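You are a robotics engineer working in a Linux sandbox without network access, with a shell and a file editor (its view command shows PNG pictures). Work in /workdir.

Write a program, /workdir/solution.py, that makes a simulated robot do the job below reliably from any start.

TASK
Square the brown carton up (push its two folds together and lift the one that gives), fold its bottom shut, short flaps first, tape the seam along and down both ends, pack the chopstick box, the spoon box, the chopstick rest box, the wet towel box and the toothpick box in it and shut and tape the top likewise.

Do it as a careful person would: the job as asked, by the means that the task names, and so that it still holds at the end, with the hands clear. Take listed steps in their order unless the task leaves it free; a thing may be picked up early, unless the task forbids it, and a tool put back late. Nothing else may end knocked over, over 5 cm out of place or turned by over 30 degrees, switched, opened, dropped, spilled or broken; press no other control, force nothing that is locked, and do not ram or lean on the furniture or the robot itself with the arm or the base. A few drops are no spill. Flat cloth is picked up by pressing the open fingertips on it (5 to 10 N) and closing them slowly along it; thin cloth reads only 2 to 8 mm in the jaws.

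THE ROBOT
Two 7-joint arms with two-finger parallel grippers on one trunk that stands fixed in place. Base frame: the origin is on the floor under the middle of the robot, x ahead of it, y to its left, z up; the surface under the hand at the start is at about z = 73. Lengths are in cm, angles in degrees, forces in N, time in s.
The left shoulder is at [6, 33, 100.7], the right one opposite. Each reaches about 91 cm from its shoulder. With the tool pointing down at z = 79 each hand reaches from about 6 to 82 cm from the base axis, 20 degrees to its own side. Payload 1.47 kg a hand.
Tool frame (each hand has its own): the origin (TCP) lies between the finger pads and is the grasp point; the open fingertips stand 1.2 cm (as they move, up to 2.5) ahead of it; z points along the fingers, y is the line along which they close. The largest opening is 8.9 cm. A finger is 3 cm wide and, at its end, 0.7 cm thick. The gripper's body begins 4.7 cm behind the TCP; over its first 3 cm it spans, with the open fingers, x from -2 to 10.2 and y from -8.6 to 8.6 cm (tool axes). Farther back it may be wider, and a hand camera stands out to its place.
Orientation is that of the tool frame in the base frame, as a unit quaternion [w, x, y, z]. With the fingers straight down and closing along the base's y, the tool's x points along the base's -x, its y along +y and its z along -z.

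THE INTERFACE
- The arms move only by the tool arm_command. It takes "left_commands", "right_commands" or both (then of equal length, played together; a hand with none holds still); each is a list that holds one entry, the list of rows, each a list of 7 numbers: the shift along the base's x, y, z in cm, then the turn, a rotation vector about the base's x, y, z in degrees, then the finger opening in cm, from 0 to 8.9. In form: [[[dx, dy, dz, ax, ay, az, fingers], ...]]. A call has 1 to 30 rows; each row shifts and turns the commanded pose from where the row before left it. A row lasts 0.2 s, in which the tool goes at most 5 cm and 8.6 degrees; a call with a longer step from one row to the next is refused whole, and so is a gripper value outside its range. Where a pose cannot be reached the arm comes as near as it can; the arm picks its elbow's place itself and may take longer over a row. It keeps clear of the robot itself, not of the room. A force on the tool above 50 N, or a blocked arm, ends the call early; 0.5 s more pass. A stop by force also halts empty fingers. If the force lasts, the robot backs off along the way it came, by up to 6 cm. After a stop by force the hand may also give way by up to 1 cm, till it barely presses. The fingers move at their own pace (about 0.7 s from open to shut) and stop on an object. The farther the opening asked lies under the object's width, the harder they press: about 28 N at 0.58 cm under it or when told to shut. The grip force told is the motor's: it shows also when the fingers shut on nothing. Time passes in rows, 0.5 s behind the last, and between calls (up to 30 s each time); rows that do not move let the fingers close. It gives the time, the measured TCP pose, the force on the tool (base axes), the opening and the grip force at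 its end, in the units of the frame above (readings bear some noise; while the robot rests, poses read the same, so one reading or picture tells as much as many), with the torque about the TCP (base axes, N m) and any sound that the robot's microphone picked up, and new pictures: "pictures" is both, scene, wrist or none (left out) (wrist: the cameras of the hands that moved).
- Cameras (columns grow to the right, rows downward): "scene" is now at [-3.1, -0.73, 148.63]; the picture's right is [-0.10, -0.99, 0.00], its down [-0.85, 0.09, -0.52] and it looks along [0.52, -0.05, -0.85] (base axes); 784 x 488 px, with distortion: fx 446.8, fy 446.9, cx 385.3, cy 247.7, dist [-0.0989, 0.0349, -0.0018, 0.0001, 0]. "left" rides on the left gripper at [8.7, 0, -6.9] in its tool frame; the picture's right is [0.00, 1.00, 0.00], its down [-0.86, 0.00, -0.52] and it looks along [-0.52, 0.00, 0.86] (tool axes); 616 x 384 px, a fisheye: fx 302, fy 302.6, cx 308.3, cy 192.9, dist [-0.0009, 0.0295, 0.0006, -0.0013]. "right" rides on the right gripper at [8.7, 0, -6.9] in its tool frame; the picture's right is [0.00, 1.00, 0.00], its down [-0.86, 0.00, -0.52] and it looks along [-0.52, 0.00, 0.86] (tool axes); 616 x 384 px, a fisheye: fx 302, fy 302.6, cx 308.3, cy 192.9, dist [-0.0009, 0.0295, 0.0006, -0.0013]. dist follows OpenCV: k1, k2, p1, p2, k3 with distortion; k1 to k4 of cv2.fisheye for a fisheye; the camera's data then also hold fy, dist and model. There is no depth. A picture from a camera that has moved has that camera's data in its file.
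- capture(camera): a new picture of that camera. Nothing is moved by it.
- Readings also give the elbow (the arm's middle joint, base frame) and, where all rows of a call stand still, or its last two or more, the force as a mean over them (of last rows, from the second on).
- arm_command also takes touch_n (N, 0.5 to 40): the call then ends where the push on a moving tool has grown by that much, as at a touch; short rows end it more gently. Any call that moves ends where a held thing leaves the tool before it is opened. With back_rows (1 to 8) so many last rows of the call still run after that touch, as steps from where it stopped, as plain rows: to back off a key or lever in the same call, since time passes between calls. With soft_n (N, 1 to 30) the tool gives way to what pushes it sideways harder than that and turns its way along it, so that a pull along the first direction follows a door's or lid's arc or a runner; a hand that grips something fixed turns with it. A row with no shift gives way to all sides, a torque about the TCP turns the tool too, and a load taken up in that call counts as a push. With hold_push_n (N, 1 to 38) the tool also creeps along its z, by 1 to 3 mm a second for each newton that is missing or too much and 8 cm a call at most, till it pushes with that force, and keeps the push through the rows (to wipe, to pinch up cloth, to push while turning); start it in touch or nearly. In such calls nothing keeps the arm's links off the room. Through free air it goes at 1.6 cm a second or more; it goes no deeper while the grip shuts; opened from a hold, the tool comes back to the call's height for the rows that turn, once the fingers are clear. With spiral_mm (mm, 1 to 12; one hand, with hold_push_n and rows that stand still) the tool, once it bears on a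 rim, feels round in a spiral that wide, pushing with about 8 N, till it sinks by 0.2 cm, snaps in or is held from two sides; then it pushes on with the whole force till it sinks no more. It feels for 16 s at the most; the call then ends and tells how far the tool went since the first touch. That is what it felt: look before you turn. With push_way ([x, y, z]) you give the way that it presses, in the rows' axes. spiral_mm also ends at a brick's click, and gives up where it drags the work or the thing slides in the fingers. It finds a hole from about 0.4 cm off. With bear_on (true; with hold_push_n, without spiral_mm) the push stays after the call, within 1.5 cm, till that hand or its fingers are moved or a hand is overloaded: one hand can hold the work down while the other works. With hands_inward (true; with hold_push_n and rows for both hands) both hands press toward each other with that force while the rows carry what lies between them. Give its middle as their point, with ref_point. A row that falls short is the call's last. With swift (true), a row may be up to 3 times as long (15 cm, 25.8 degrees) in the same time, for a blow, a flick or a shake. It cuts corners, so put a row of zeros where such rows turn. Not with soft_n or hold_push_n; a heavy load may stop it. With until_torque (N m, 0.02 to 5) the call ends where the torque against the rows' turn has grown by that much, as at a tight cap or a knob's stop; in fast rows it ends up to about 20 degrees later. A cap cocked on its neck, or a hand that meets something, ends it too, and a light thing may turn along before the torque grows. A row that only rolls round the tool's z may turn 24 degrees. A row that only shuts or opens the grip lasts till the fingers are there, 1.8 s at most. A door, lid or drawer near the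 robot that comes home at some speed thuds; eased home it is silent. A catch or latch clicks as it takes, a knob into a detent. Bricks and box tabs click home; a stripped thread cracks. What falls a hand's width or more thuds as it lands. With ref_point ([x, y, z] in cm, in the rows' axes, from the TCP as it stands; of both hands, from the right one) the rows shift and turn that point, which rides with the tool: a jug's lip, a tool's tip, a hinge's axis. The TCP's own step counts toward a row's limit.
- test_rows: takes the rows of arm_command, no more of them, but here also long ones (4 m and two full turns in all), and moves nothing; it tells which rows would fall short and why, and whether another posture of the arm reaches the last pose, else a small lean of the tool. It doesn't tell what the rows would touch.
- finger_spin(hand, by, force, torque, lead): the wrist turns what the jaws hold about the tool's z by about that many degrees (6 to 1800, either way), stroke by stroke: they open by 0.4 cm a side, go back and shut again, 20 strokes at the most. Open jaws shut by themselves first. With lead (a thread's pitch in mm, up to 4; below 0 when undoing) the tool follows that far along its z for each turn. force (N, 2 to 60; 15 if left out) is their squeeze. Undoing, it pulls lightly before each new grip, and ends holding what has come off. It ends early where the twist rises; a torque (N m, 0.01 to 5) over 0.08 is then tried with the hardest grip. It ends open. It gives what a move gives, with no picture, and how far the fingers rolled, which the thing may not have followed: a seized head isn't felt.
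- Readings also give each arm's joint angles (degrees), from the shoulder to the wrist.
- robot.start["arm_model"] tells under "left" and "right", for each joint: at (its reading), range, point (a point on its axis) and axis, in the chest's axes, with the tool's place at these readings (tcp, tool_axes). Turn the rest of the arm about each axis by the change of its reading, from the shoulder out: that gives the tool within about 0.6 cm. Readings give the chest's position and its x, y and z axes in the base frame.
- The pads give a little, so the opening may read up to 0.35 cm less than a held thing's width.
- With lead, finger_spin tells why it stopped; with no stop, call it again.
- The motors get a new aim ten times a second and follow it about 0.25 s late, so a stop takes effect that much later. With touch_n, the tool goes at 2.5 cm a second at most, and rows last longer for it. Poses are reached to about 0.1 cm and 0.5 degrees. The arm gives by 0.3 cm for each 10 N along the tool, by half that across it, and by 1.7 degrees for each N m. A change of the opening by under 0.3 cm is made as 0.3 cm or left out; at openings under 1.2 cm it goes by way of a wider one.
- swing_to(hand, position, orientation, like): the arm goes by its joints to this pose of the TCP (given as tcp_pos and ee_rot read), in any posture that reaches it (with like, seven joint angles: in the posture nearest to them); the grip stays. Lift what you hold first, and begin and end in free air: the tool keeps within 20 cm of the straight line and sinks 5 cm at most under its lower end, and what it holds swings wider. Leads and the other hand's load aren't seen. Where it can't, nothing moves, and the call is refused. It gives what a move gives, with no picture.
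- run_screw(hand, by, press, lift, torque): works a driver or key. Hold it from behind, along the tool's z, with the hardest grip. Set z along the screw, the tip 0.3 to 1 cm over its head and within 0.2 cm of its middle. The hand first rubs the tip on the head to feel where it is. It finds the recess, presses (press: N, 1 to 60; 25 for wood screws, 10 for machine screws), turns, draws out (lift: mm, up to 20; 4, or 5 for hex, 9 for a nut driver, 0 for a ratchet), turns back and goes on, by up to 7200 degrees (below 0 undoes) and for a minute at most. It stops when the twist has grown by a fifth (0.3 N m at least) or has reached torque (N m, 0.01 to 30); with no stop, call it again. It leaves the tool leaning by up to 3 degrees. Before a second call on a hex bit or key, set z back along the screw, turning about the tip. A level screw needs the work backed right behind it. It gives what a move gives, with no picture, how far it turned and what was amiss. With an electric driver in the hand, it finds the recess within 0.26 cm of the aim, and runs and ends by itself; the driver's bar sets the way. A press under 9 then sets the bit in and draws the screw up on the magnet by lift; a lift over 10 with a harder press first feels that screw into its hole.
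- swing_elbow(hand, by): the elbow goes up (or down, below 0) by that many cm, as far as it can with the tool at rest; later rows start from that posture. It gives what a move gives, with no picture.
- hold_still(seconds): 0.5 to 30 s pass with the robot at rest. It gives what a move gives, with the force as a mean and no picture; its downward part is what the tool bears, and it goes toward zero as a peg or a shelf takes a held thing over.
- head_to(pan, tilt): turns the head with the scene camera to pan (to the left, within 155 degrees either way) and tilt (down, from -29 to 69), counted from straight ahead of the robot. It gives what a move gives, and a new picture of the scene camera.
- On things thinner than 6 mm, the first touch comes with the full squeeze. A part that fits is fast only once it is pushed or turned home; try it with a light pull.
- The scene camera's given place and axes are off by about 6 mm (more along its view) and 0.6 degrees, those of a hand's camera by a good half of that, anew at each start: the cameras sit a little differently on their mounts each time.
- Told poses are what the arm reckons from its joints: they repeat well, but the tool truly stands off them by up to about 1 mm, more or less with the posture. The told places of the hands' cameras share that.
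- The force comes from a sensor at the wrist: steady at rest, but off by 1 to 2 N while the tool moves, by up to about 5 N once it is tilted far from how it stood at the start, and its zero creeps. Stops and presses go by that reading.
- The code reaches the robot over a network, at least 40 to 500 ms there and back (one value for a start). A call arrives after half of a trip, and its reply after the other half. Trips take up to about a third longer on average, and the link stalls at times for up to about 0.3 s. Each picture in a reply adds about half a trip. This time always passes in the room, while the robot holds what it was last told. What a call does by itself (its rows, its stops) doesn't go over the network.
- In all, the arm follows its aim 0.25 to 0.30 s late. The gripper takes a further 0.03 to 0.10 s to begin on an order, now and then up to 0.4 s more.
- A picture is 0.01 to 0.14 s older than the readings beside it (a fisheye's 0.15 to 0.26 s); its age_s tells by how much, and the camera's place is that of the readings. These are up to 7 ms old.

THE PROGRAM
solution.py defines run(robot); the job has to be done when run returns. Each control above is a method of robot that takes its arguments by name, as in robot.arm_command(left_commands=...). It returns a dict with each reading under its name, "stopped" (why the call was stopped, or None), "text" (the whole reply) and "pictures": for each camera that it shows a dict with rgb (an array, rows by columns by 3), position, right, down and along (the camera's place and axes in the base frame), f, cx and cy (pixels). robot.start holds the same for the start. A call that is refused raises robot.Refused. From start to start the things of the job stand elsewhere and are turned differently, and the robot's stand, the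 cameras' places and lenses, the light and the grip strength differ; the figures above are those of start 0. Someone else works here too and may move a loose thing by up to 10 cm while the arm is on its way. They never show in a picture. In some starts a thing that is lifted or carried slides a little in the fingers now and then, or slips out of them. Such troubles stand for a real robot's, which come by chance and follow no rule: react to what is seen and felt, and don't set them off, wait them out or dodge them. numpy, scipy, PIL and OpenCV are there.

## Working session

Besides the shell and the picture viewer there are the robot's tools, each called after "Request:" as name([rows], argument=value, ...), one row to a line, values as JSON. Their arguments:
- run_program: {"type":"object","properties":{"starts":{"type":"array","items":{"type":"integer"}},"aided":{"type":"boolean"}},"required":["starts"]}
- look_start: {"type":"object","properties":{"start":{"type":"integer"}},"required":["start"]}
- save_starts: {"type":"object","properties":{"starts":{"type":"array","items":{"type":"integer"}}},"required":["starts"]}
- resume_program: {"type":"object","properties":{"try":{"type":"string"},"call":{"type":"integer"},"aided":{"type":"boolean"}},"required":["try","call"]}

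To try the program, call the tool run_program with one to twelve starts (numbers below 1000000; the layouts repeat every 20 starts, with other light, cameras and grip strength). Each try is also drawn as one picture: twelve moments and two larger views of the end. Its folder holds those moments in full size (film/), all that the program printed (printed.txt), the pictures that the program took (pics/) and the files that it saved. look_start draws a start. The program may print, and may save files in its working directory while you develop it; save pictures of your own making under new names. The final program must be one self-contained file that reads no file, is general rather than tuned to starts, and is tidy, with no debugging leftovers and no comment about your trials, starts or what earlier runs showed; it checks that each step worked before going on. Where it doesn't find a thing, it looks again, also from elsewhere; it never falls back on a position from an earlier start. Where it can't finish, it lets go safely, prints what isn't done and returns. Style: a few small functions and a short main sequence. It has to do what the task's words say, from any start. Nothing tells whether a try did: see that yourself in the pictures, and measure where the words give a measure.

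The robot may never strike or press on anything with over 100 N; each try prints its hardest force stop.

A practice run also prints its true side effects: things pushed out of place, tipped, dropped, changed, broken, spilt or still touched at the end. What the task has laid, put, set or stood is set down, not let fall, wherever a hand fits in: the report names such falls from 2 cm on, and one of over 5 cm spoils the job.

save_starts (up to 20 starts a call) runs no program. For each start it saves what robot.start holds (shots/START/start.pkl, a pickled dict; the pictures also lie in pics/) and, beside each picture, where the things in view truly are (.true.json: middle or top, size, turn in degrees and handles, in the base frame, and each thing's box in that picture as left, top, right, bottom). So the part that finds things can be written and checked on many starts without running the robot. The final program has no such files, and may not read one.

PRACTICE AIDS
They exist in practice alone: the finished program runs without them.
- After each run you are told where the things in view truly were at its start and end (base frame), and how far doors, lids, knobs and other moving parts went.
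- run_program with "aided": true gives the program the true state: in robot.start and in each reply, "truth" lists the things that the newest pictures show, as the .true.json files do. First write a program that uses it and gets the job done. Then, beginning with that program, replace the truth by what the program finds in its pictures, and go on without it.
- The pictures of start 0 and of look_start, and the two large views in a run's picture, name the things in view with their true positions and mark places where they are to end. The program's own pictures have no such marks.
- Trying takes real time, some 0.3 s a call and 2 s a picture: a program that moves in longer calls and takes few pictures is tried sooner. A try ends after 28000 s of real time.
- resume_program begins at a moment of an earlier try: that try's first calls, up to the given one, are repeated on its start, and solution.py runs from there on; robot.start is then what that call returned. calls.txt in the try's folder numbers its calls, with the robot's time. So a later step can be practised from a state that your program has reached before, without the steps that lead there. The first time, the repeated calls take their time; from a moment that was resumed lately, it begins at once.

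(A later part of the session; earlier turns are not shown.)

Request:
run_program(starts=[0,1], aided=true)

```text
start 0: the program crashed; ended at 275 s after 141 calls; force stops 0; side effects: ware carton back bottom is still touched; ware carton front bottom is still touched; ware gun is still touched; picture: runs/025_start0/film.png
truly, at the start (base frame, cm): brown carton middle [43.6, 10.6, 74.0], turned -90.0 degrees; chopstick box middle [47.3, -44.5, 75.3], turned 166.0 degrees; brown carton inside top [39.1, 10.6, 82.6], turned -90.0 degrees; spoon box middle [32.3, 33.6, 75.6], turned -88.0 degrees; chopstick rest box middle [40.3, 33.1, 75.3], turned -93.0 degrees; wet towel box middle [48.4, 36.8, 75.6], turned 74.0 degrees; toothpick box middle [59.9, 30.8, 75.4], turned -14.0 degrees; brown carton back bottom flap middle [34.2, -6.4, 75.0], turned to 0.0 degrees (shut 90.0, open 0.0); brown carton back wall middle [43.5, -6.4, 75.0], turned to 178.0 degrees (shut 90.0, open 0.0); teal prep board middle [44.1, 1.1, 73.4], turned -90.0 degrees; brown carton back top flap middle [52.9, -6.4, 75.0], turned to 0.0 degrees (shut 90.0, open 0.0); brown carton left wall middle [43.6, 14.1, 74.7], turned to 2.0 degrees (shut 90.0, open 0.0); brown carton left bottom flap middle [34.6, 14.1, 74.7], turned to 0.0 degrees (shut 90.0, open 0.0); brown carton front bottom flap middle [34.2, 10.6, 74.0], turned to 0.0 degrees (shut 90.0, open 0.0); brown carton left top flap middle [52.6, 14.1, 74.7], turned to 0.0 degrees (shut 90.0, open 0.0); red tape gun middle [43.9, -28.4, 76.7], turned 0.0 degrees
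truly, at the end (base frame, cm): brown carton middle [40.2, -0.7, 87.4], turned -90.0 degrees; chopstick box middle [47.3, -44.5, 75.3], turned 166.0 degrees; brown carton inside top [48.9, -0.7, 91.9], turned -90.0 degrees; spoon box middle [32.3, 33.6, 75.6], turned -88.0 degrees; chopstick rest box middle [40.3, 33.1, 75.3], turned -93.0 degrees; wet towel box middle [48.4, 36.8, 75.6], turned 74.0 degrees; toothpick box middle [59.9, 30.8, 75.4], turned -14.0 degrees; brown carton left bottom flap middle [49.0, 7.1, 92.1], turned to 90.0 degrees (shut 90.0, open 0.0); brown carton front bottom flap middle [44.5, -0.7, 92.5], turned to 90.3 degrees (shut 90.0, open 0.0); brown carton back bottom flap middle [53.3, -0.8, 92.5], turned to 90.3 degrees (shut 90.0, open 0.0); brown carton left wall middle [49.0, 11.4, 87.4], turned to 90.0 degrees (shut 90.0, open 0.0); red tape gun middle [51.6, -13.2, 106.1], turned -21.0 degrees; brown carton back wall middle [57.6, -0.8, 87.4], turned to 90.1 degrees (shut 90.0, open 0.0); brown carton right bottom flap middle [48.9, -8.6, 92.1], turned to 90.0 degrees (shut 90.0, open 0.0); brown carton left top flap middle [49.0, 11.4, 78.4], turned to 0.0 degrees (shut 90.0, open 0.0); brown carton back top flap middle [57.5, -0.8, 78.1], turned to 1.5 degrees (shut 90.0, open 0.0)
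truly, parts that move: brown carton back bottom flap turns from 90 (shut) to 0 (open) degrees: 0 at the start, -1.4 to 90.3 on the way, 90.3 at the end; brown carton back wall turns from 90 (shut) to 0 (open) degrees: 178 at the start, 45 to 178 on the way, 90.1 at the end; brown carton back top flap turns from 90 (shut) to 0 (open) degrees: 0 at the start, -0.6 to 6.6 on the way, 1.5 at the end; brown carton left wall turns from 90 (shut) to 0 (open) degrees: 2 at the start, 2 to 135 on the way, 90 at the end; brown carton left bottom flap turns from 90 (shut) to 0 (open) degrees: 0 at the start, 0 to 98 on the way, 90 at the end; brown carton front bottom flap turns from 90 (shut) to 0 (open) degrees: 0 at the start, -1.5 to 90.3 on the way, 90.3 at the end; brown carton left top flap turns from 90 (shut) to 0 (open) degrees: 0 at the start, 0 to 0 on the way, 0 at the end; brown carton front top flap turns from 90 (shut) to 0 (open) degrees: 0 at the start, -0.7 to 4.3 on the way, -0.5 at the end
es W 87.8 87.8 92.2 B 97.2 96.5 -1.5 -1.4 T 0.0 -0.0 - - [39.8, -0.1, 87.4] -90.0 90
  156 angles W 87.7 87.7 92.3 B 96.3 97.3 -1.5 -1.4 T - -0.0 - 2.4 [39.7, -0.2, 87.4] -90.0 90
  161 angles W 87.7 87.7 92.3 B 95.7 95.5 -1.4 -1.4 T 0.0 - - 2.2 [39.7, -0.2, 87.4] -90.0 90
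  169 level -1.25 l[52.1 -0.6 92.9]F[0 0 3]w8.9 r[ 39.7 -12.2 103.2]F[ 0  0 15]w0.0
  173 angles W 88.0 88.0 92.0 B 94.6 94.6 61.8 -1.4 T - -0.0 - -0.6 [39.4, -0.2, 87.4] -90.0 90
  180 angles W 87.7 87.7 92.3 B 88.7 83.9 40.1 -1.4 T 0.0 -0.0 - - [39.5, -0.2, 87.4] -90.0 90
  190 level -1.47 l[ 52.2  14.5 108.8]F[0 0 0]w8.9 r[ 57.5  -1.8 103.2]F[ 0  0 14]w0.0
  195 angles W 89.7 89.7 90.3 B 88.2 88.4 32.2 65.0 T - - -0.7 6.6 [40.4, -0.8, 87.4] -90.0 90
  200 angles W 89.4 89.4 90.6 B 86.3 87.2 32.2 41.8 T 0.0 - - 1.9 [39.9, -0.8, 87.4] -90.0 90
  204 swing left 6.2 [ -2. -41.  -0. 118.  25. 103.  93.]
  219 pinned 1.93 l[48.9  6.1 94.4]F[-2  0 20]w8.2
  219 angles W 89.9 - 90.1 B 90.0 90.0 90.3 90.3 T 0.0 - -0.2 2.9 [40.2, -0.8, 87.4] -90.0 90
  219 swing right 5.4 [ 10. -44.   3. 120.  -1.  89.  12.]
  226 survey carton [49.  -0.2] -0.5 q 0.35 err [ 0.1  0.6 -0.5]
  230 find tape gun [ 39.8 -30. ] 0 q 0.68 err None
  230 swing right 5.8 [  6. -45.   5. 120.   1.  89.  10.]
  234 survey tape gun [ 39. -30.] 0.5 q 0.44 err None
  242 grip l[48.9  6.1 94.4]F[ 0 -1 19]w8.2 r[ 39.  -30.1  76.7]F[-1 -1  4]w2.2
      moved red tape gun [43.9, -28.4, 76.7] [51.5, -20.4, 99.3] -1.0 126
  253 roll [ -0.2 -15.   -6. ]  l[48.9  6.1 94.3]F[ 0 -1 19]w8.2 r[ 48.8 -18.6 104.7]F[ 1 -2 -3]w2.2
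      moved red tape gun [51.5, -20.4, 99.3] [51.6, -13.3, 108.1] -21.0 124
  263 roll [ -0.2 -11.4   1.9]  l[48.9  6.2 94.3]F[-1  0 19]w8.3 r[ 48.8 -10.2 112.9]F[ 1 -2 -3]w2.2
Traceback (most recent call last):
  File "solution.py", line 696, in run
    pose = seal(body, HALF_SHUT, pose, board)
  File "solution.py", line 633, in seal
    tape(body, shape, pose)
    ~~~~^^^^^^^^^^^^^^^^^^^
  File "solution.py", line 611, in tape
    level = 2 - body.press('right', -Z, 8, 20, 2, rest)
                ~~~~~~~~~~^^^^^^^^^^^^^^^^^^^^^^^^^^^^^
  File "solution.py", line 217, in press
    raise Trouble(f'the {hand} hand feels nothing to press on')
<run_path>.Trouble: the right hand feels nothing to press on

start 1: the program crashed; ended at 123 s after 51 calls; force stops 1, the hardest at 65 N; side effects: ware carton right is still touched; picture: runs/025_start1/film.png
truly, at the start (base frame, cm): brown carton middle [65.5, 10.5, 74.0], turned -90.0 degrees; chopstick box middle [70.1, -44.4, 75.3], turned 146.0 degrees; brown carton inside top [61.0, 10.6, 82.6], turned -90.0 degrees; spoon box middle [54.4, 33.6, 75.6], turned -88.0 degrees; chopstick rest box middle [62.4, 33.0, 75.3], turned -93.0 degrees; wet towel box middle [70.4, 33.5, 75.6], turned -89.0 degrees; toothpick box middle [78.6, 37.1, 75.4], turned -168.0 degrees; brown carton back bottom flap middle [56.0, -6.4, 75.0], turned to 0.0 degrees (shut 90.0, open 0.0); brown carton right bottom flap middle [56.3, -9.9, 74.3], turned to -0.0 degrees (shut 90.0, open 0.0); brown carton back wall middle [65.3, -6.5, 75.0], turned to 178.0 degrees (shut 90.0, open 0.0); red tape gun middle [65.5, -28.5, 76.7], turned 0.0 degrees; teal prep board middle [65.9, 1.0, 73.4], turned -90.0 degrees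; brown carton front bottom flap middle [56.1, 10.6, 74.0], turned to 0.0 degrees (shut 90.0, open 0.0); brown carton back top flap middle [74.7, -6.6, 75.0], turned to 0.0 degrees (shut 90.0, open 0.0); brown carton left bottom flap middle [56.5, 14.1, 74.7], turned to 0.0 degrees (shut 90.0, open 0.0); brown carton left wall middle [65.5, 14.0, 74.7], turned to 2.0 degrees (shut 90.0, open 0.0)
truly, at the end (base frame, cm): brown carton middle [66.0, 6.3, 74.0], turned -91.0 degrees; chopstick box middle [70.1, -44.4, 75.3], turned 146.0 degrees; brown carton inside top [61.6, 6.4, 82.7], turned -91.0 degrees; spoon box middle [54.4, 33.6, 75.6], turned -88.0 degrees; chopstick rest box middle [62.4, 33.2, 75.3], turned -93.0 degrees; wet towel box middle [70.4, 33.5, 75.6], turned -89.0 degrees; toothpick box middle [78.6, 37.1, 75.4], turned -168.0 degrees; brown carton right wall middle [65.7, -7.8, 82.4], turned to 76.9 degrees (shut 90.0, open 0.0); brown carton left wall middle [66.3, 16.6, 82.5], turned to 76.9 degrees (shut 90.0, open 0.0); brown carton right bottom flap middle [56.7, -7.5, 82.5], turned to -0.0 degrees (shut 90.0, open 0.0); brown carton left bottom flap middle [57.3, 16.8, 82.6], turned to 0.0 degrees (shut 90.0, open 0.0); brown carton right top flap middle [74.7, -8.0, 82.4], turned to -0.0 degrees (shut 90.0, open 0.0); brown carton left top flap middle [75.3, 16.4, 82.5], turned to 0.0 degrees (shut 90.0, open 0.0); brown carton back wall middle [66.0, 2.5, 90.9], turned to 103.1 degrees (shut 90.0, open 0.0); brown carton back bottom flap middle [56.7, 2.7, 91.0], turned to 0.0 degrees (shut 90.0, open 0.0); brown carton back top flap middle [75.4, 2.3, 90.9], turned to 0.0 degrees (shut 90.0, open 0.0)
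truly, parts that move: brown carton back bottom flap turns from 90 (shut) to 0 (open) degrees: 0 at the start, 0 to 0 on the way, 0 at the end; brown carton right bottom flap turns from 90 (shut) to 0 (open) degrees: -0 at the start, -0 to -0 on the way, -0 at the end; brown carton back wall turns from 90 (shut) to 0 (open) degrees: 178 at the start, 45 to 178 on the way, 103.1 at the end; brown carton front bottom flap turns from 90 (shut) to 0 (open) degrees: 0 at the start, 0 to 0.1 on the way, 0.1 at the end; brown carton back top flap turns from 90 (shut) to 0 (open) degrees: 0 at the start, 0 to 0 on the way, 0 at the end; brown carton left bottom flap turns from 90 (shut) to 0 (open) degrees: 0 at the start, 0 to 0 on the way, 0 at the end; brown carton left wall turns from 90 (shut) to 0 (open) degrees: 2 at the start, 2 to 135 on the way, 76.9 at the end; brown carton front top flap turns from 90 (shut) to 0 (open) degrees: 0 at the start, 0 to 0 on the way, 0 at the end
-1 20  2]w0.0 r[ 62.4 -17.7  76.4]F[ -3 -23   4]w0.0
   48 both l[63.5 25.  76.5]F[-2 25  3]w0.0 r[ 62.4 -17.7  76.4]F[ -4 -26   5]w0.0
   48 both l[63.5 25.  76.5]F[-1 27  3]w0.0 r[ 62.5 -17.7  76.4]F[ -4 -28   6]w0.0
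   53 both l[63.5 25.2 76.5]F[ 0 18  2]w0.0 r[ 62.6 -16.4  82.8]F[ -2 -18   5]w0.0
   53 angles W 24.8 - 155.2 B 0.0 -0.0 0.0 0.0 T 0.0 - 0.0 - [66.2, 12.5, 74.0] -91.0 0
   56 both l[63.5 25.4 76.7]F[-1  6  4]w0.0 r[ 62.5 -13.5  87. ]F[-2 -7  3]w0.0
   56 angles W 43.5 - 136.6 B 0.0 -0.0 0.0 0.0 T 0.0 - 0.0 0.0 [66.1, 12.5, 74.0] -91.0 0
   59 both l[63.6 26.3 77. ]F[-4 16 10]w0.0 r[62.7 -9.2 90.2]F[  0 -12   0]w0.0
   59 angles W 61.8 61.8 118.2 B 0.0 -0.0 0.0 0.0 T 0.0 - - 0.0 [66.2, 12.4, 74.0] -91.0 0
   64 both l[63.4 25.2 76.4]F[0 0 0]w0.0 r[ 62.1 -17.4  80.1]F[0 0 0]w0.0
   66 angles W 15.4 - 164.6 B 0.0 -0.0 0.1 0.0 T 0.0 - - 0.0 [66.0, 12.4, 74.0] -92.0 0
   74 both l[63.2 20.3 76.5]F[0 2 0]w0.0 r[62.4 -7.4 92.9]F[-1 -2  0]w5.0
   84 angles W - 135.0 45.0 B - -0.0 0.1 0.0 T - -0.0 0.0 0.0 [66.1, 6.4, 74.0] -91.0 0
   94 angles W - - - B - - - 0.0 T - - - - [66.0, 6.3, 74.0] -91.0 0
   94 find carton [66.9  2.6] -1.5 q 0.43 err [ 0.9 -3.7 -0.5]
   94 swing right 10.1 [ 23. -44.  -3. 120.  -8.  90.  19.]
  102 survey carton [66.   0.7] -1.5 q 0.38 err [ 0.  -5.6 -0.5]
   AIDED
  105 survey carton [66.   2.2] -1.5 q 0.37 err [ 0.  -4.1 -0.5]
   AIDED
  110 swing left 46.7 [  63.  -84.  -39.  158.   -6.   25. -106.]
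  114 swing right 45.4 [  62.  -83.  -39.  158.   -7.   23. -104.]
  123 STOP stopped in row 14 (right hand): the force on the tool passed its limit at 65 N (the readin
Traceback (most recent call last):
  File "solution.py", line 693, in run
    flip(body, TUBE, measure(body, TUBE, pose), spot)
    ~~~~^^^^^^^^^^^^^^^^^^^^^^^^^^^^^^^^^^^^^^^^^^^^^
  File "solution.py", line 476, in flip
    body.move({h: [grip(h, 0, 10, 18), grip(h, 0, 4, 6), grip(h, 0, 2.5)] for h in HANDS})
    ~~~~~~~~~^^^^^^^^^^^^^^^^^^^^^^^^^^^^^^^^^^^^^^^^^^^^^^^^^^^^^^^^^^^^^^^^^^^^^^^^^^^^^
  File "solution.py", line 190, in move
    raise Trouble(stopped)
<run_path>.Trouble: stopped in row 14 (right hand): the force on the tool passed its limit at 65 N (the readings are from after the stop); the commanded pose is now the measured one
```

```bash
cd /workdir; ls dev runs; wc -l dev/*.py; cat dev/base.py
```

```text
dev:
base.py
base_old.py
cam.py
caps.py
dbg.py
dry.py
e1.py
e2.py
e3.py
find.py
flip.py
fold.py
kin.py
m.py
mk.sh
mont.py
pack.py
s1.py
s2.py
see.py
show.py
square.py
t1.py
tape.py
truth.py
vt.py

runs:
002_start0
003_start0
004_start0
005_start0
006_start0
007_start0
008_start0
008_start1
009_start0
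010_start0
011_start0
012_start0
013_start0
014_start0
015_start0
016_start0
017_start0
018_start0
019_start0
020_start0
021_start0
022_start0
023_start0
024_start0
025_start0
025_start1
  217 dev/base.py
  174 dev/base_old.py
   39 dev/cam.py
   18 dev/caps.py
   42 dev/dbg.py
    8 dev/dry.py
   20 dev/e1.py
   21 dev/e2.py
   25 dev/e3.py
   50 dev/find.py
   35 dev/flip.py
   69 dev/fold.py
   42 dev/kin.py
   24 dev/m.py
   13 dev/mont.py
   45 dev/pack.py
   30 dev/s1.py
   51 dev/s2.py
   83 dev/see.py
   20 dev/show.py
   64 dev/square.py
   17 dev/t1.py
   75 dev/tape.py
    8 dev/truth.py
   28 dev/vt.py
 1218 total
import re
from collections import namedtuple

import cv2
import numpy as np
from scipy.spatial.transform import Rotation

X, Y, Z = np.eye(3)
HANDS = ('left', 'right')
SIDE = {'left': 1, 'right': -1}
BOARD = 73.8


class Trouble(Exception):
    """A step did not work."""


def vec(*a):
    return np.array(a, float)


def unit(v):
    return np.asarray(v, float) / np.linalg.norm(v)


def sin(a):
    return np.sin(np.radians(a))


def cos(a):
    return np.cos(np.radians(a))


def rot(axis, angle):
    return Rotation.from_rotvec(angle * unit(axis), degrees=True).as_matrix()


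def frame(along, camera):
    """Tool axes with the fingers along one direction and the hand camera toward another."""
    z = unit(along)
    x = unit(camera - z * (camera @ z))
    return np.column_stack([x, np.cross(z, x), z])


def reach(opening):
    """How far the fingertips stand ahead of the TCP."""
    return np.sqrt(30.25 - (opening / 2 - .81) ** 2) - 2.97


def tips(point, axes, opening, x=0, y=0):
    """Waypoint that brings the spot (x, y) of the fingertips' plane to a point."""
    return point - axes @ vec(x, y, reach(opening)), axes, opening


def shifted(waypoint, shift):
    return (waypoint[0] + shift, *waypoint[1:])


def leg(start, end):
    """Shift and rotation vector from one waypoint to another."""
    return end[0] - start[0], Rotation.from_matrix(end[1] @ start[1].T).as_rotvec(degrees=True)


def require(condition, trouble):
    if not condition:
        raise Trouble(trouble)


class Arm:
    """Kinematics of one arm, for choosing postures."""

    def __init__(self, start, hand):
        model, chest = start['arm_model'][hand], vec(*start['chest position'])
        self.at, self.range = np.array(model['at']), np.array(model['range'])
        self.points, self.axes = model['point'] + chest, [unit(a) for a in model['axis']]
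        self.tcp, self.tool = model['tcp'] + chest, np.transpose(model['tool_axes'])

    def forward(self, q):
        turn, shift, points, axes = np.tile(np.eye(3), (len(q), 1, 1)), np.zeros((len(q), 3)), [], []
        for point, axis, angle in zip(self.points, self.axes, (q - self.at).T):
            points.append(turn @ point + shift)
            axes.append(turn @ axis)
            k, a = np.cross(np.eye(3), axis), angle[:, None, None]
            turn = turn @ (np.eye(3) + sin(a) * k + (1 - cos(a)) * (k @ k))
            shift = points[-1] - turn @ point
        return turn @ self.tcp + shift, turn @ self.tool, np.stack(points, 1), np.stack(axes, 1)

    def inverse(self, waypoint, q, rounds):
        low, high = self.range[:, 0] + 2, self.range[:, 1] - 2
        for _ in range(rounds):
            tcp, tool, points, axes = self.forward(q)
            miss = np.c_[waypoint[0] - tcp, 20 * Rotation.from_matrix(waypoint[1] @ tool.transpose(0, 2, 1)).as_rotvec()]
            jac = np.concatenate([np.cross(axes, tcp[:, None] - points), 20 * axes], 2)
            free = jac * np.clip(np.minimum(q - low, high - q) / 20, .05, 1)[..., None]
            step = np.degrees(free @ np.linalg.solve(jac.transpose(0, 2, 1) @ free + .5 * np.eye(6), miss[..., None]))[..., 0]
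            q = np.clip(q + step * np.minimum(1, 20 / (np.abs(step).max(1, keepdims=True) + 1e-9)), low, high)
        return q, np.linalg.norm(miss, axis=1) < .2

    def plan(self, path, now):
        """Cost and first joint angles of the most comfortable way through the waypoints."""
        q = vec(0, 10, 0, 110, 0, 20, 0) + np.random.default_rng(0).uniform(-1, 1, (90, 7)) * [70, 40, 50, 40, 170, 90, 170]
        ways = np.zeros((len(q), 0, 7))
        for i, waypoint in enumerate(path):
            q, ok = self.inverse(waypoint, q, 15 if i else 40)
            if not ok.any():
                return np.inf, None
            q, ways = q[ok], np.concatenate([ways, q[:, None]], 1)[ok]
        height = self.forward(ways.reshape(-1, 7))[2][..., 2].reshape(ways.shape).min(1)
        margin = np.minimum(ways - self.range[:, 0], self.range[:, 1] - ways).min((1, 2))
        cost = (25 - np.minimum(margin, 25) + np.abs(ways).max(1) @ [.03, 0, .03, 0, .04, 0, 0]
                + .1 * np.abs(np.diff(ways, axis=1)).max((1, 2), initial=0) + .005 * np.abs(ways[:, 0] - now).sum(1)
                + np.maximum(0, 108 - height[:, 3]) + 2 * np.maximum(0, 90 - height[:, 5]))
        return cost.min(), ways[cost.argmin(), 0]


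class Body:
    """The robot, moved through waypoints (TCP position, tool axes, opening)."""

    def __init__(self, robot):
        self.robot, self.state, self.heard = robot, dict(robot.start), ''
        self.arms = {h: Arm(robot.start, h) for h in HANDS}
        self.aim = {h: (*self.pose(h), min(self.state[h + '_width'], 8.9)) for h in HANDS}

    def note(self, reply):
        self.state.update(reply)
        self.heard += str(reply.get('heard') or '')
        return reply

    def pose(self, hand):
        return vec(*self.state[hand + '_tcp_pos']), Rotation.from_quat(np.roll(self.state[hand + '_ee_rot'], -1)).as_matrix()

    def force(self, hand):
        return vec(*self.state[hand + '_contact_force'])

    def look(self, camera):
        if camera in HANDS:
            self.note(self.robot.hold_still(seconds=.5))
        return self.note(self.robot.capture(camera=camera))['pictures'][camera]

    def hover(self, hand, waypoint):
        """A pose like the waypoint's, high up on the hand's own side."""
        _, axes, opening = waypoint
        return vec(30, 27 * SIDE[hand], 123) + axes[:, 2] * [14, 10, 4], axes, opening

    def retire(self, *hands):
        """Lift hands straight up and draw them to their own side."""
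        self.move({h: [shifted(self.aim[h], Z * np.clip(108 - self.aim[h][0][2], 0, 30)), self.hover(h, self.aim[h])] for h in hands})

    def plan(self, hand, path):
        return self.arms[hand].plan([self.hover(hand, path[0])] + path, self.state[hand + '_joint angles'])

    def prepare(self, hand, path):
        """From a retired pose, swing the arm into a posture that suits all of the waypoints."""
        cost, joints = self.plan(hand, path)
        dbg(self, 'swing', hand, round(cost, 1), None if joints is None else joints.round())
        if joints is None:
            raise Trouble(f'the {hand} hand cannot reach its work')
        places, axes = self.arms[hand].forward(np.linspace(self.state[hand + '_joint angles'], joints, 9)[1:])[:2]
        try:
            self.note(self.robot.swing_to(hand=hand, position=places[-1].tolist(), like=joints.tolist(),
                                          orientation=np.roll(Rotation.from_matrix(axes[-1]).as_quat(), 1).tolist()))
            self.aim[hand] = (*self.pose(hand), self.aim[hand][2])
        except self.robot.Refused:
            dbg(self, 'REFUSED')
            self.go(hand, *[(place, turn, self.aim[hand][2]) for place, turn in zip(places, axes)])

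    def move(self, ways, step=4.5, turn=8, holding=False, **options):
        """Lead the hands through their waypoints in step with each other; tell whether a touch ended it."""
        poses, last = [], self.aim
        for stage in zip(*ways.values()):
            legs = {h: leg(last[h], w) for h, w in zip(ways, stage)}
            n = int(np.ceil(max(.1, *(max(np.linalg.norm(d) / step, np.linalg.norm(r) / turn) for d, r in legs.values()))))
            poses += [{h: (last[h][0] + d * k / n, Rotation.from_rotvec(r * k / n, degrees=True).as_matrix() @ last[h][1], w[2])
                       for (h, (d, r)), w in zip(legs.items(), stage)} for k in range(1, n + 1)]
            last = poses[-1]
        while poses:
            batch, poses = poses[:30], poses[30:]
            rows = {h + '_commands': [[np.r_[(*leg(a[h], b[h]), b[h][2])].tolist() for a, b in zip([self.aim] + batch, batch)]] for h in ways}
            stopped = self.note(self.robot.arm_command(**rows, **options))['stopped']
            if not stopped:
                self.aim.update(batch[-1])
                self.check_arrival(ways)
                continue
            row = min(int((re.findall(r'row (\d+)', stopped) or [len(batch)])[0]), len(batch)) - 1
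            self.aim.update({h: (*self.pose(h), batch[row][h][2]) for h in ways})
            if 'as much as was asked' in stopped:
                return True
            dbg(self, 'STOP', stopped[:90])
            if 'left the tool' not in stopped or holding:
                raise Trouble(stopped)
            return self.move({h: [p[h] for p in batch[row:] + poses] for h in ways}, step + .01, turn + .01, **options)
        return False

    def check_arrival(self, hands):
        for hand in hands:
            shift, turn = map(np.linalg.norm, leg(self.pose(hand), self.aim[hand]))
            if max(shift, turn / 4) > 1.2 + .15 * np.linalg.norm(self.force(hand)):
                dbg(self, 'SHORT', self.aim[hand][0], shift, turn, self.state[hand + '_joint angles'])
                raise Trouble(f'the {hand} hand fell short of its aim')

    def go(self, hand, *way, **options):
        return self.move({hand: way}, **options)

    def nudge(self, hand, shift, **options):
        return self.go(hand, shifted(self.aim[hand], shift), **options)

    def press(self, hand, way, force, stiffness=25, most=2, rest=0):
        """Creep along a direction until the hand pushes that hard; tell how far it went."""
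        gone = 0
        for _ in range(10):
            missing = force + (self.force(hand) - rest) @ way
            if abs(missing) < .12 * force + .5:
                return gone
            step = min(missing / stiffness, most - gone)
            gone += step
            self.nudge(hand, way * step, step=.3)
        raise Trouble(f'the {hand} hand feels nothing to press on')
```

```bash
cd /workdir; cat dev/see.py dev/find.py dev/dbg.py
```

```text
Thing = namedtuple('Thing', 'name colour parts')
Pose = namedtuple('Pose', 'place yaw')
# Middle and half range of the hue, and the least saturation.
COLOURS = {'teal': (181, 24, .2), 'brown': (36, 24, .2), 'red': (0, 16, .3), 'orange': (14, 29, .55), 'yellow': (52, 14, .4),
           'green': (122, 36, .15), 'blue': (226, 20, .35)}


def block(x, y, z, foot=(0, 0, 0)):
    return np.array([(a * x / 2, b * y / 2, c) for a in (-1, 1) for b in (-1, 1) for c in (0, z)]) + foot


def carton(across, height, along=24.8):
    return Thing('carton', 'brown', [block(across, along, height)])


MAT = Thing('board', 'teal', [block(35, 92, 0)])
FLAT, TUBE, STANDING = carton(27.2, 1.2, 41.8), carton(27.2, 17.8), carton(17.8, 27.2)
HALF_SHUT, LYING, SHUT = carton(17.8, 18.9), carton(18.9, 17.8), carton(17.8, 10.8)
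GUN = Thing('tape gun', 'orange', [block(13.4, 2.2, 3.2, (-4.5, 0, 1.3)),
                                   np.array([(8 + 5.3 * cos(a), 2.6 + 5.3 * sin(a), z) for a in range(0, 360, 15) for z in (.6, 5.4)])])
BOXES = [Thing('chopstick box', 'red', [block(22.5, 4.2, 3)]), Thing('spoon box', 'blue', [block(14, 5, 3.6)]),
         Thing('chopstick rest box', 'green', [block(11, 4.5, 3)]), Thing('wet towel box', 'white', [block(12.5, 5, 3.6)]),
         Thing('toothpick box', 'yellow', [block(7.5, 4.2, 3.2)])]


def pixels(picture, points):
    """Where points of the base frame show in a picture; -1 where they do not."""
    q = (points - picture['position']) @ np.transpose([picture['right'], picture['down'], picture['along']])
    k, ahead = picture.get('dist', np.zeros(5)), q[..., 2:] > .3 * np.linalg.norm(q, axis=-1, keepdims=True)
    spot = q[..., :2] / np.where(ahead, q[..., 2:], 1)
    r = np.linalg.norm(spot, axis=-1, keepdims=True) + 1e-9
    if picture.get('model') == 'fisheye':
        spot *= np.arctan(r) / r * np.polyval([*k[::-1], 1], np.arctan(r) ** 2)
    else:
        spot = spot * np.polyval([k[4], k[1], k[0], 1], r * r) + 2 * spot * (spot @ [[k[3]], [k[2]]]) + r * r * [k[3], k[2]]
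    spot = spot * [picture['f'], picture.get('fy', picture['f'])] + [picture['cx'], picture['cy']]
    return np.where(ahead, spot, -1).astype(np.float32)


def tint(picture, colour):
    """How much each pixel looks like a colour, from 0 to 1."""
    hue, saturation, value = cv2.split(cv2.cvtColor(cv2.GaussianBlur(picture['rgb'].astype(np.float32), (0, 0), .7), cv2.COLOR_RGB2HSV))
    if colour == 'white':
        board = np.average(value, weights=tint(picture, 'teal') * value ** 2 + 1)
        return np.clip((value / board - 1) / .7, 0, 1) * np.clip((.38 - saturation) / .1, 0, 1)
    middle, spread, least = COLOURS[colour]
    return np.clip((spread - abs((hue - middle + 180) % 360 - 180)) / 8 + .5, 0, 1) * np.clip((saturation - least) / .12 + .5, 0, 1)


def match(pictures, thing, pose, span, turns, cell):
    """Best pose within a span and some turns for the thing's outline, and the contrast along that outline."""
    corners = np.concatenate(thing.parts)
    band, steps = 3, round(span / cell)
    half = round(1.3 * np.linalg.norm(corners, axis=1).max() / cell) + 3 * band
    line = np.arange(-half - steps, half + steps + 1) * cell
    top = pose.place + Z * corners[:, 2].max()
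    grid = top + line[:, None, None] * Y + line[:, None] * X
    scores, ideal = np.zeros((len(turns), 2 * steps + 1, 2 * steps + 1)), 1e-9
    for picture in pictures:
        eye, spots = picture['position'] - top, pixels(picture, grid)
        seen = cv2.remap(np.ones(picture['rgb'].shape[:2], np.float32), spots, None, cv2.INTER_NEAREST)
        shade = tint(picture, 'teal') if thing is MAT else (tint(picture, thing.colour) + 1 - tint(picture, 'teal')) / 2
        shade = cv2.remap(shade.astype(np.float32), spots, None, cv2.INTER_LINEAR, borderMode=cv2.BORDER_REPLICATE)
        for score, turn in zip(scores, turns):
            mask = np.zeros((2 * half + 1,) * 2, np.uint8)
            for part in thing.parts:
                rays = pose.place + part @ rot(Z, pose.yaw + turn).T - picture['position']
                outline = cv2.convexHull(((eye - rays * eye[2] / rays[:, 2:])[:, :2] / cell + half).astype(np.float32))
                cv2.fillConvexPoly(mask, np.int32(outline * 16), 255, cv2.LINE_AA, 4)
            mask = mask.astype(np.float32) / 255
            edge = mask - cv2.GaussianBlur(mask, (0, 0), band)
            edge *= cv2.erode(seen, np.ones((9, 9)))[steps:-steps, steps:-steps] / np.linalg.norm(eye)
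            score += cv2.matchTemplate(shade - .5, edge, cv2.TM_CCORR)
            ideal += (edge * (mask - .5)).sum() / len(turns)
    turn, row, column = np.unravel_index(scores.argmax(), scores.shape)
    return Pose(pose.place + vec(column - steps, row - steps, 0) * cell, pose.yaw + turns[turn]), scores.max() / ideal


def refine(pictures, thing, pose):
    pose, _ = match(pictures, thing, pose, 2.5, np.arange(-6, 7, 2), .25)
    return match(pictures, thing, pose, .6, np.arange(-1.5, 1.6, .5), .12)


def size(thing):
    return np.ptp(thing.parts[0], axis=0)


def find(body, thing, around, span=15, turns=np.arange(-30, 31, 5)):
    """Search for a thing with the head camera, and failing that with the hands' cameras over the board."""
    pose, contrast = match([body.look('scene')], thing, around, span, turns, .6)
    dbg(body, 'find', thing, pose, contrast)
    for hand in HANDS:
        if contrast < .3:
            view = viewpoint(MAT, Pose(around.place + Y * SIDE[hand] * span / 2 + Z * 10, 0), X)
            body.prepare(hand, [view])
            body.go(hand, view)
            pose, contrast = match([body.look(hand)], thing, around, span, turns, .6)
            dbg(body, 'find again', thing, pose, contrast)
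            body.retire(hand)
    require(contrast >= .3, f'the {thing.name} is not to be seen')
    return pose


def viewpoint(thing, pose, camera):
    """Waypoint that puts a hand's camera over a thing, with the fingers out of the way."""
    corners = np.concatenate(thing.parts) @ rot(Z, pose.yaw).T
    axes = frame(camera * sin(15) - Z * cos(15), camera)
    eye = pose.place + (corners.max(0) + corners.min(0)) * [.5, .5, 0] + Z * (corners[:, 2].max() + np.clip(np.ptp(corners @ camera) + 10, 22, 32))
    return eye - axes @ vec(8.7, 0, -6.9), axes, 8.9


def survey(body, hand, thing, pose, camera=X):
    """Measure a thing's pose from straight above, following it if it has been moved."""
    for _ in range(3):
        body.go(hand, viewpoint(thing, pose, camera))
        picture, before = body.look(hand), pose
        pose, contrast = refine([picture], thing, match([picture], thing, pose, 12, np.arange(-30, 31, 5), .5)[0])
        dbg(body, 'survey', thing, pose, contrast)
        pose = AID(body, thing, pose)
        if np.linalg.norm(pose.place - before.place) < 3:
            return pose
    raise Trouble(f'the {thing.name} is not where it was seen')


def measure(body, shape, around):
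    """Find the carton and survey it with the right hand, which ends retired."""
    pose = find(body, shape, around)
    body.prepare('right', [viewpoint(shape, pose, X)])
    pose = survey(body, 'right', shape, pose)
    body.retire('right')
    return pose


import pickle
np.set_printoptions(precision=1, suppress=True, linewidth=200)
LOG, SEEN = [], {}
def truths(b): return {t['name']: t for t in b.state.get('truth') or []}
def true_pose(b, th):
    T = truths(b); n = {'board': 'teal prep board', 'carton': 'brown carton', 'tape gun': 'red tape gun'}.get(th.name, th.name)
    if n not in T: return None
    t = T[n]; c = vec(*t['centre'][:2], BOARD); y = t['yaw']
    if th is GUN: return Pose(c + rot(Z, y) @ vec(-4.1, -1.7, 0), y)
    if th.name not in ('board', 'carton'): return Pose(c, y)
    y = y % 180 - 90; R = rot(Z, y)
    if th is MAT or th is TUBE: return Pose(c, y)
    if th is FLAT: return Pose(c + R @ vec(0, -8.8, 0), y)
    if th is LYING: return Pose(c + R @ vec(-4.15, 0, 0), y)
    return Pose(c + R @ vec(8.7 if t['centre'][2] > 84 else -8.7, 0, 0), y)
def AID(b, th, pose):
    t = true_pose(b, th)
    if t is None: return pose
    d = (t.yaw - pose.yaw + 90) % 180 - 90
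    if np.linalg.norm(t.place - pose.place) > 1 or abs(d) > 5: print('   AIDED'); return Pose(t.place, pose.yaw + d)
    return pose
def dbg(b, tag, *a):
    l = b.state; head = '%5.0f %s' % (l['t'], tag)
    for n, t in truths(b).items():
        if n.endswith(('box', 'gun', 'carton')):
            if n in SEEN and np.linalg.norm(np.subtract(SEEN[n], t['centre'])) > 1.5 and n != 'brown carton': print('      moved', n, SEEN[n], t['centre'], t['yaw'], t['tilt'])
            SEEN[n] = t['centre']
    if a and isinstance(a[0], Thing):
        th, p, q = a; t = true_pose(b, th); cam = list(l['pictures'])[0]
        print(head, th.name, p.place[:2], p.yaw, 'q %.2f' % q, 'err', None if t is None else np.r_[(p.place - t.place)[:2], (p.yaw - t.yaw + 90) % 180 - 90])
        LOG.append(dict(tag=tag, t=l['t'], thing=[k for k, v in {**globals(), **{f'BOXES[{i}]': x for i, x in enumerate(BOXES)}}.items() if v is th][0], pose=tuple(p), true=t and tuple(t), picture=l['pictures'][cam], truth=truths(b)))
        pickle.dump(LOG[-1], open('look%03d.pkl' % len(LOG), 'wb'))
    elif tag == 'angles':
        if 'truth' not in b.robot.start: return
        b.look('scene'); T = truths(b); g = lambda n: T.get('brown carton ' + n, {}).get('now', '-'); c = T.get('brown carton', {})
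        print(head, 'W', g('left wall'), g('right wall'), g('back wall'), 'B', *[g(k + ' bottom flap') for k in ('left', 'right', 'front', 'back')], 'T', *[g(k + ' top flap') for k in ('left', 'right', 'front', 'back')], *[c.get(k) for k in ('centre', 'yaw', 'tilt')])
    elif tag in ('swing', 'STOP', 'SHORT', 'REFUSED'):
        print(head, *a)
    else:
        print(head, *[round(x, 2) if isinstance(x, float) else x for x in a], *[f"{h[0]}{b.pose(h)[0].round(1)}F{np.round(l[h + '_contact_force']).astype(int)}w{l[h + '_width']:.1f}" for h in HANDS if b.pose(h)[0][2] < 116])
```

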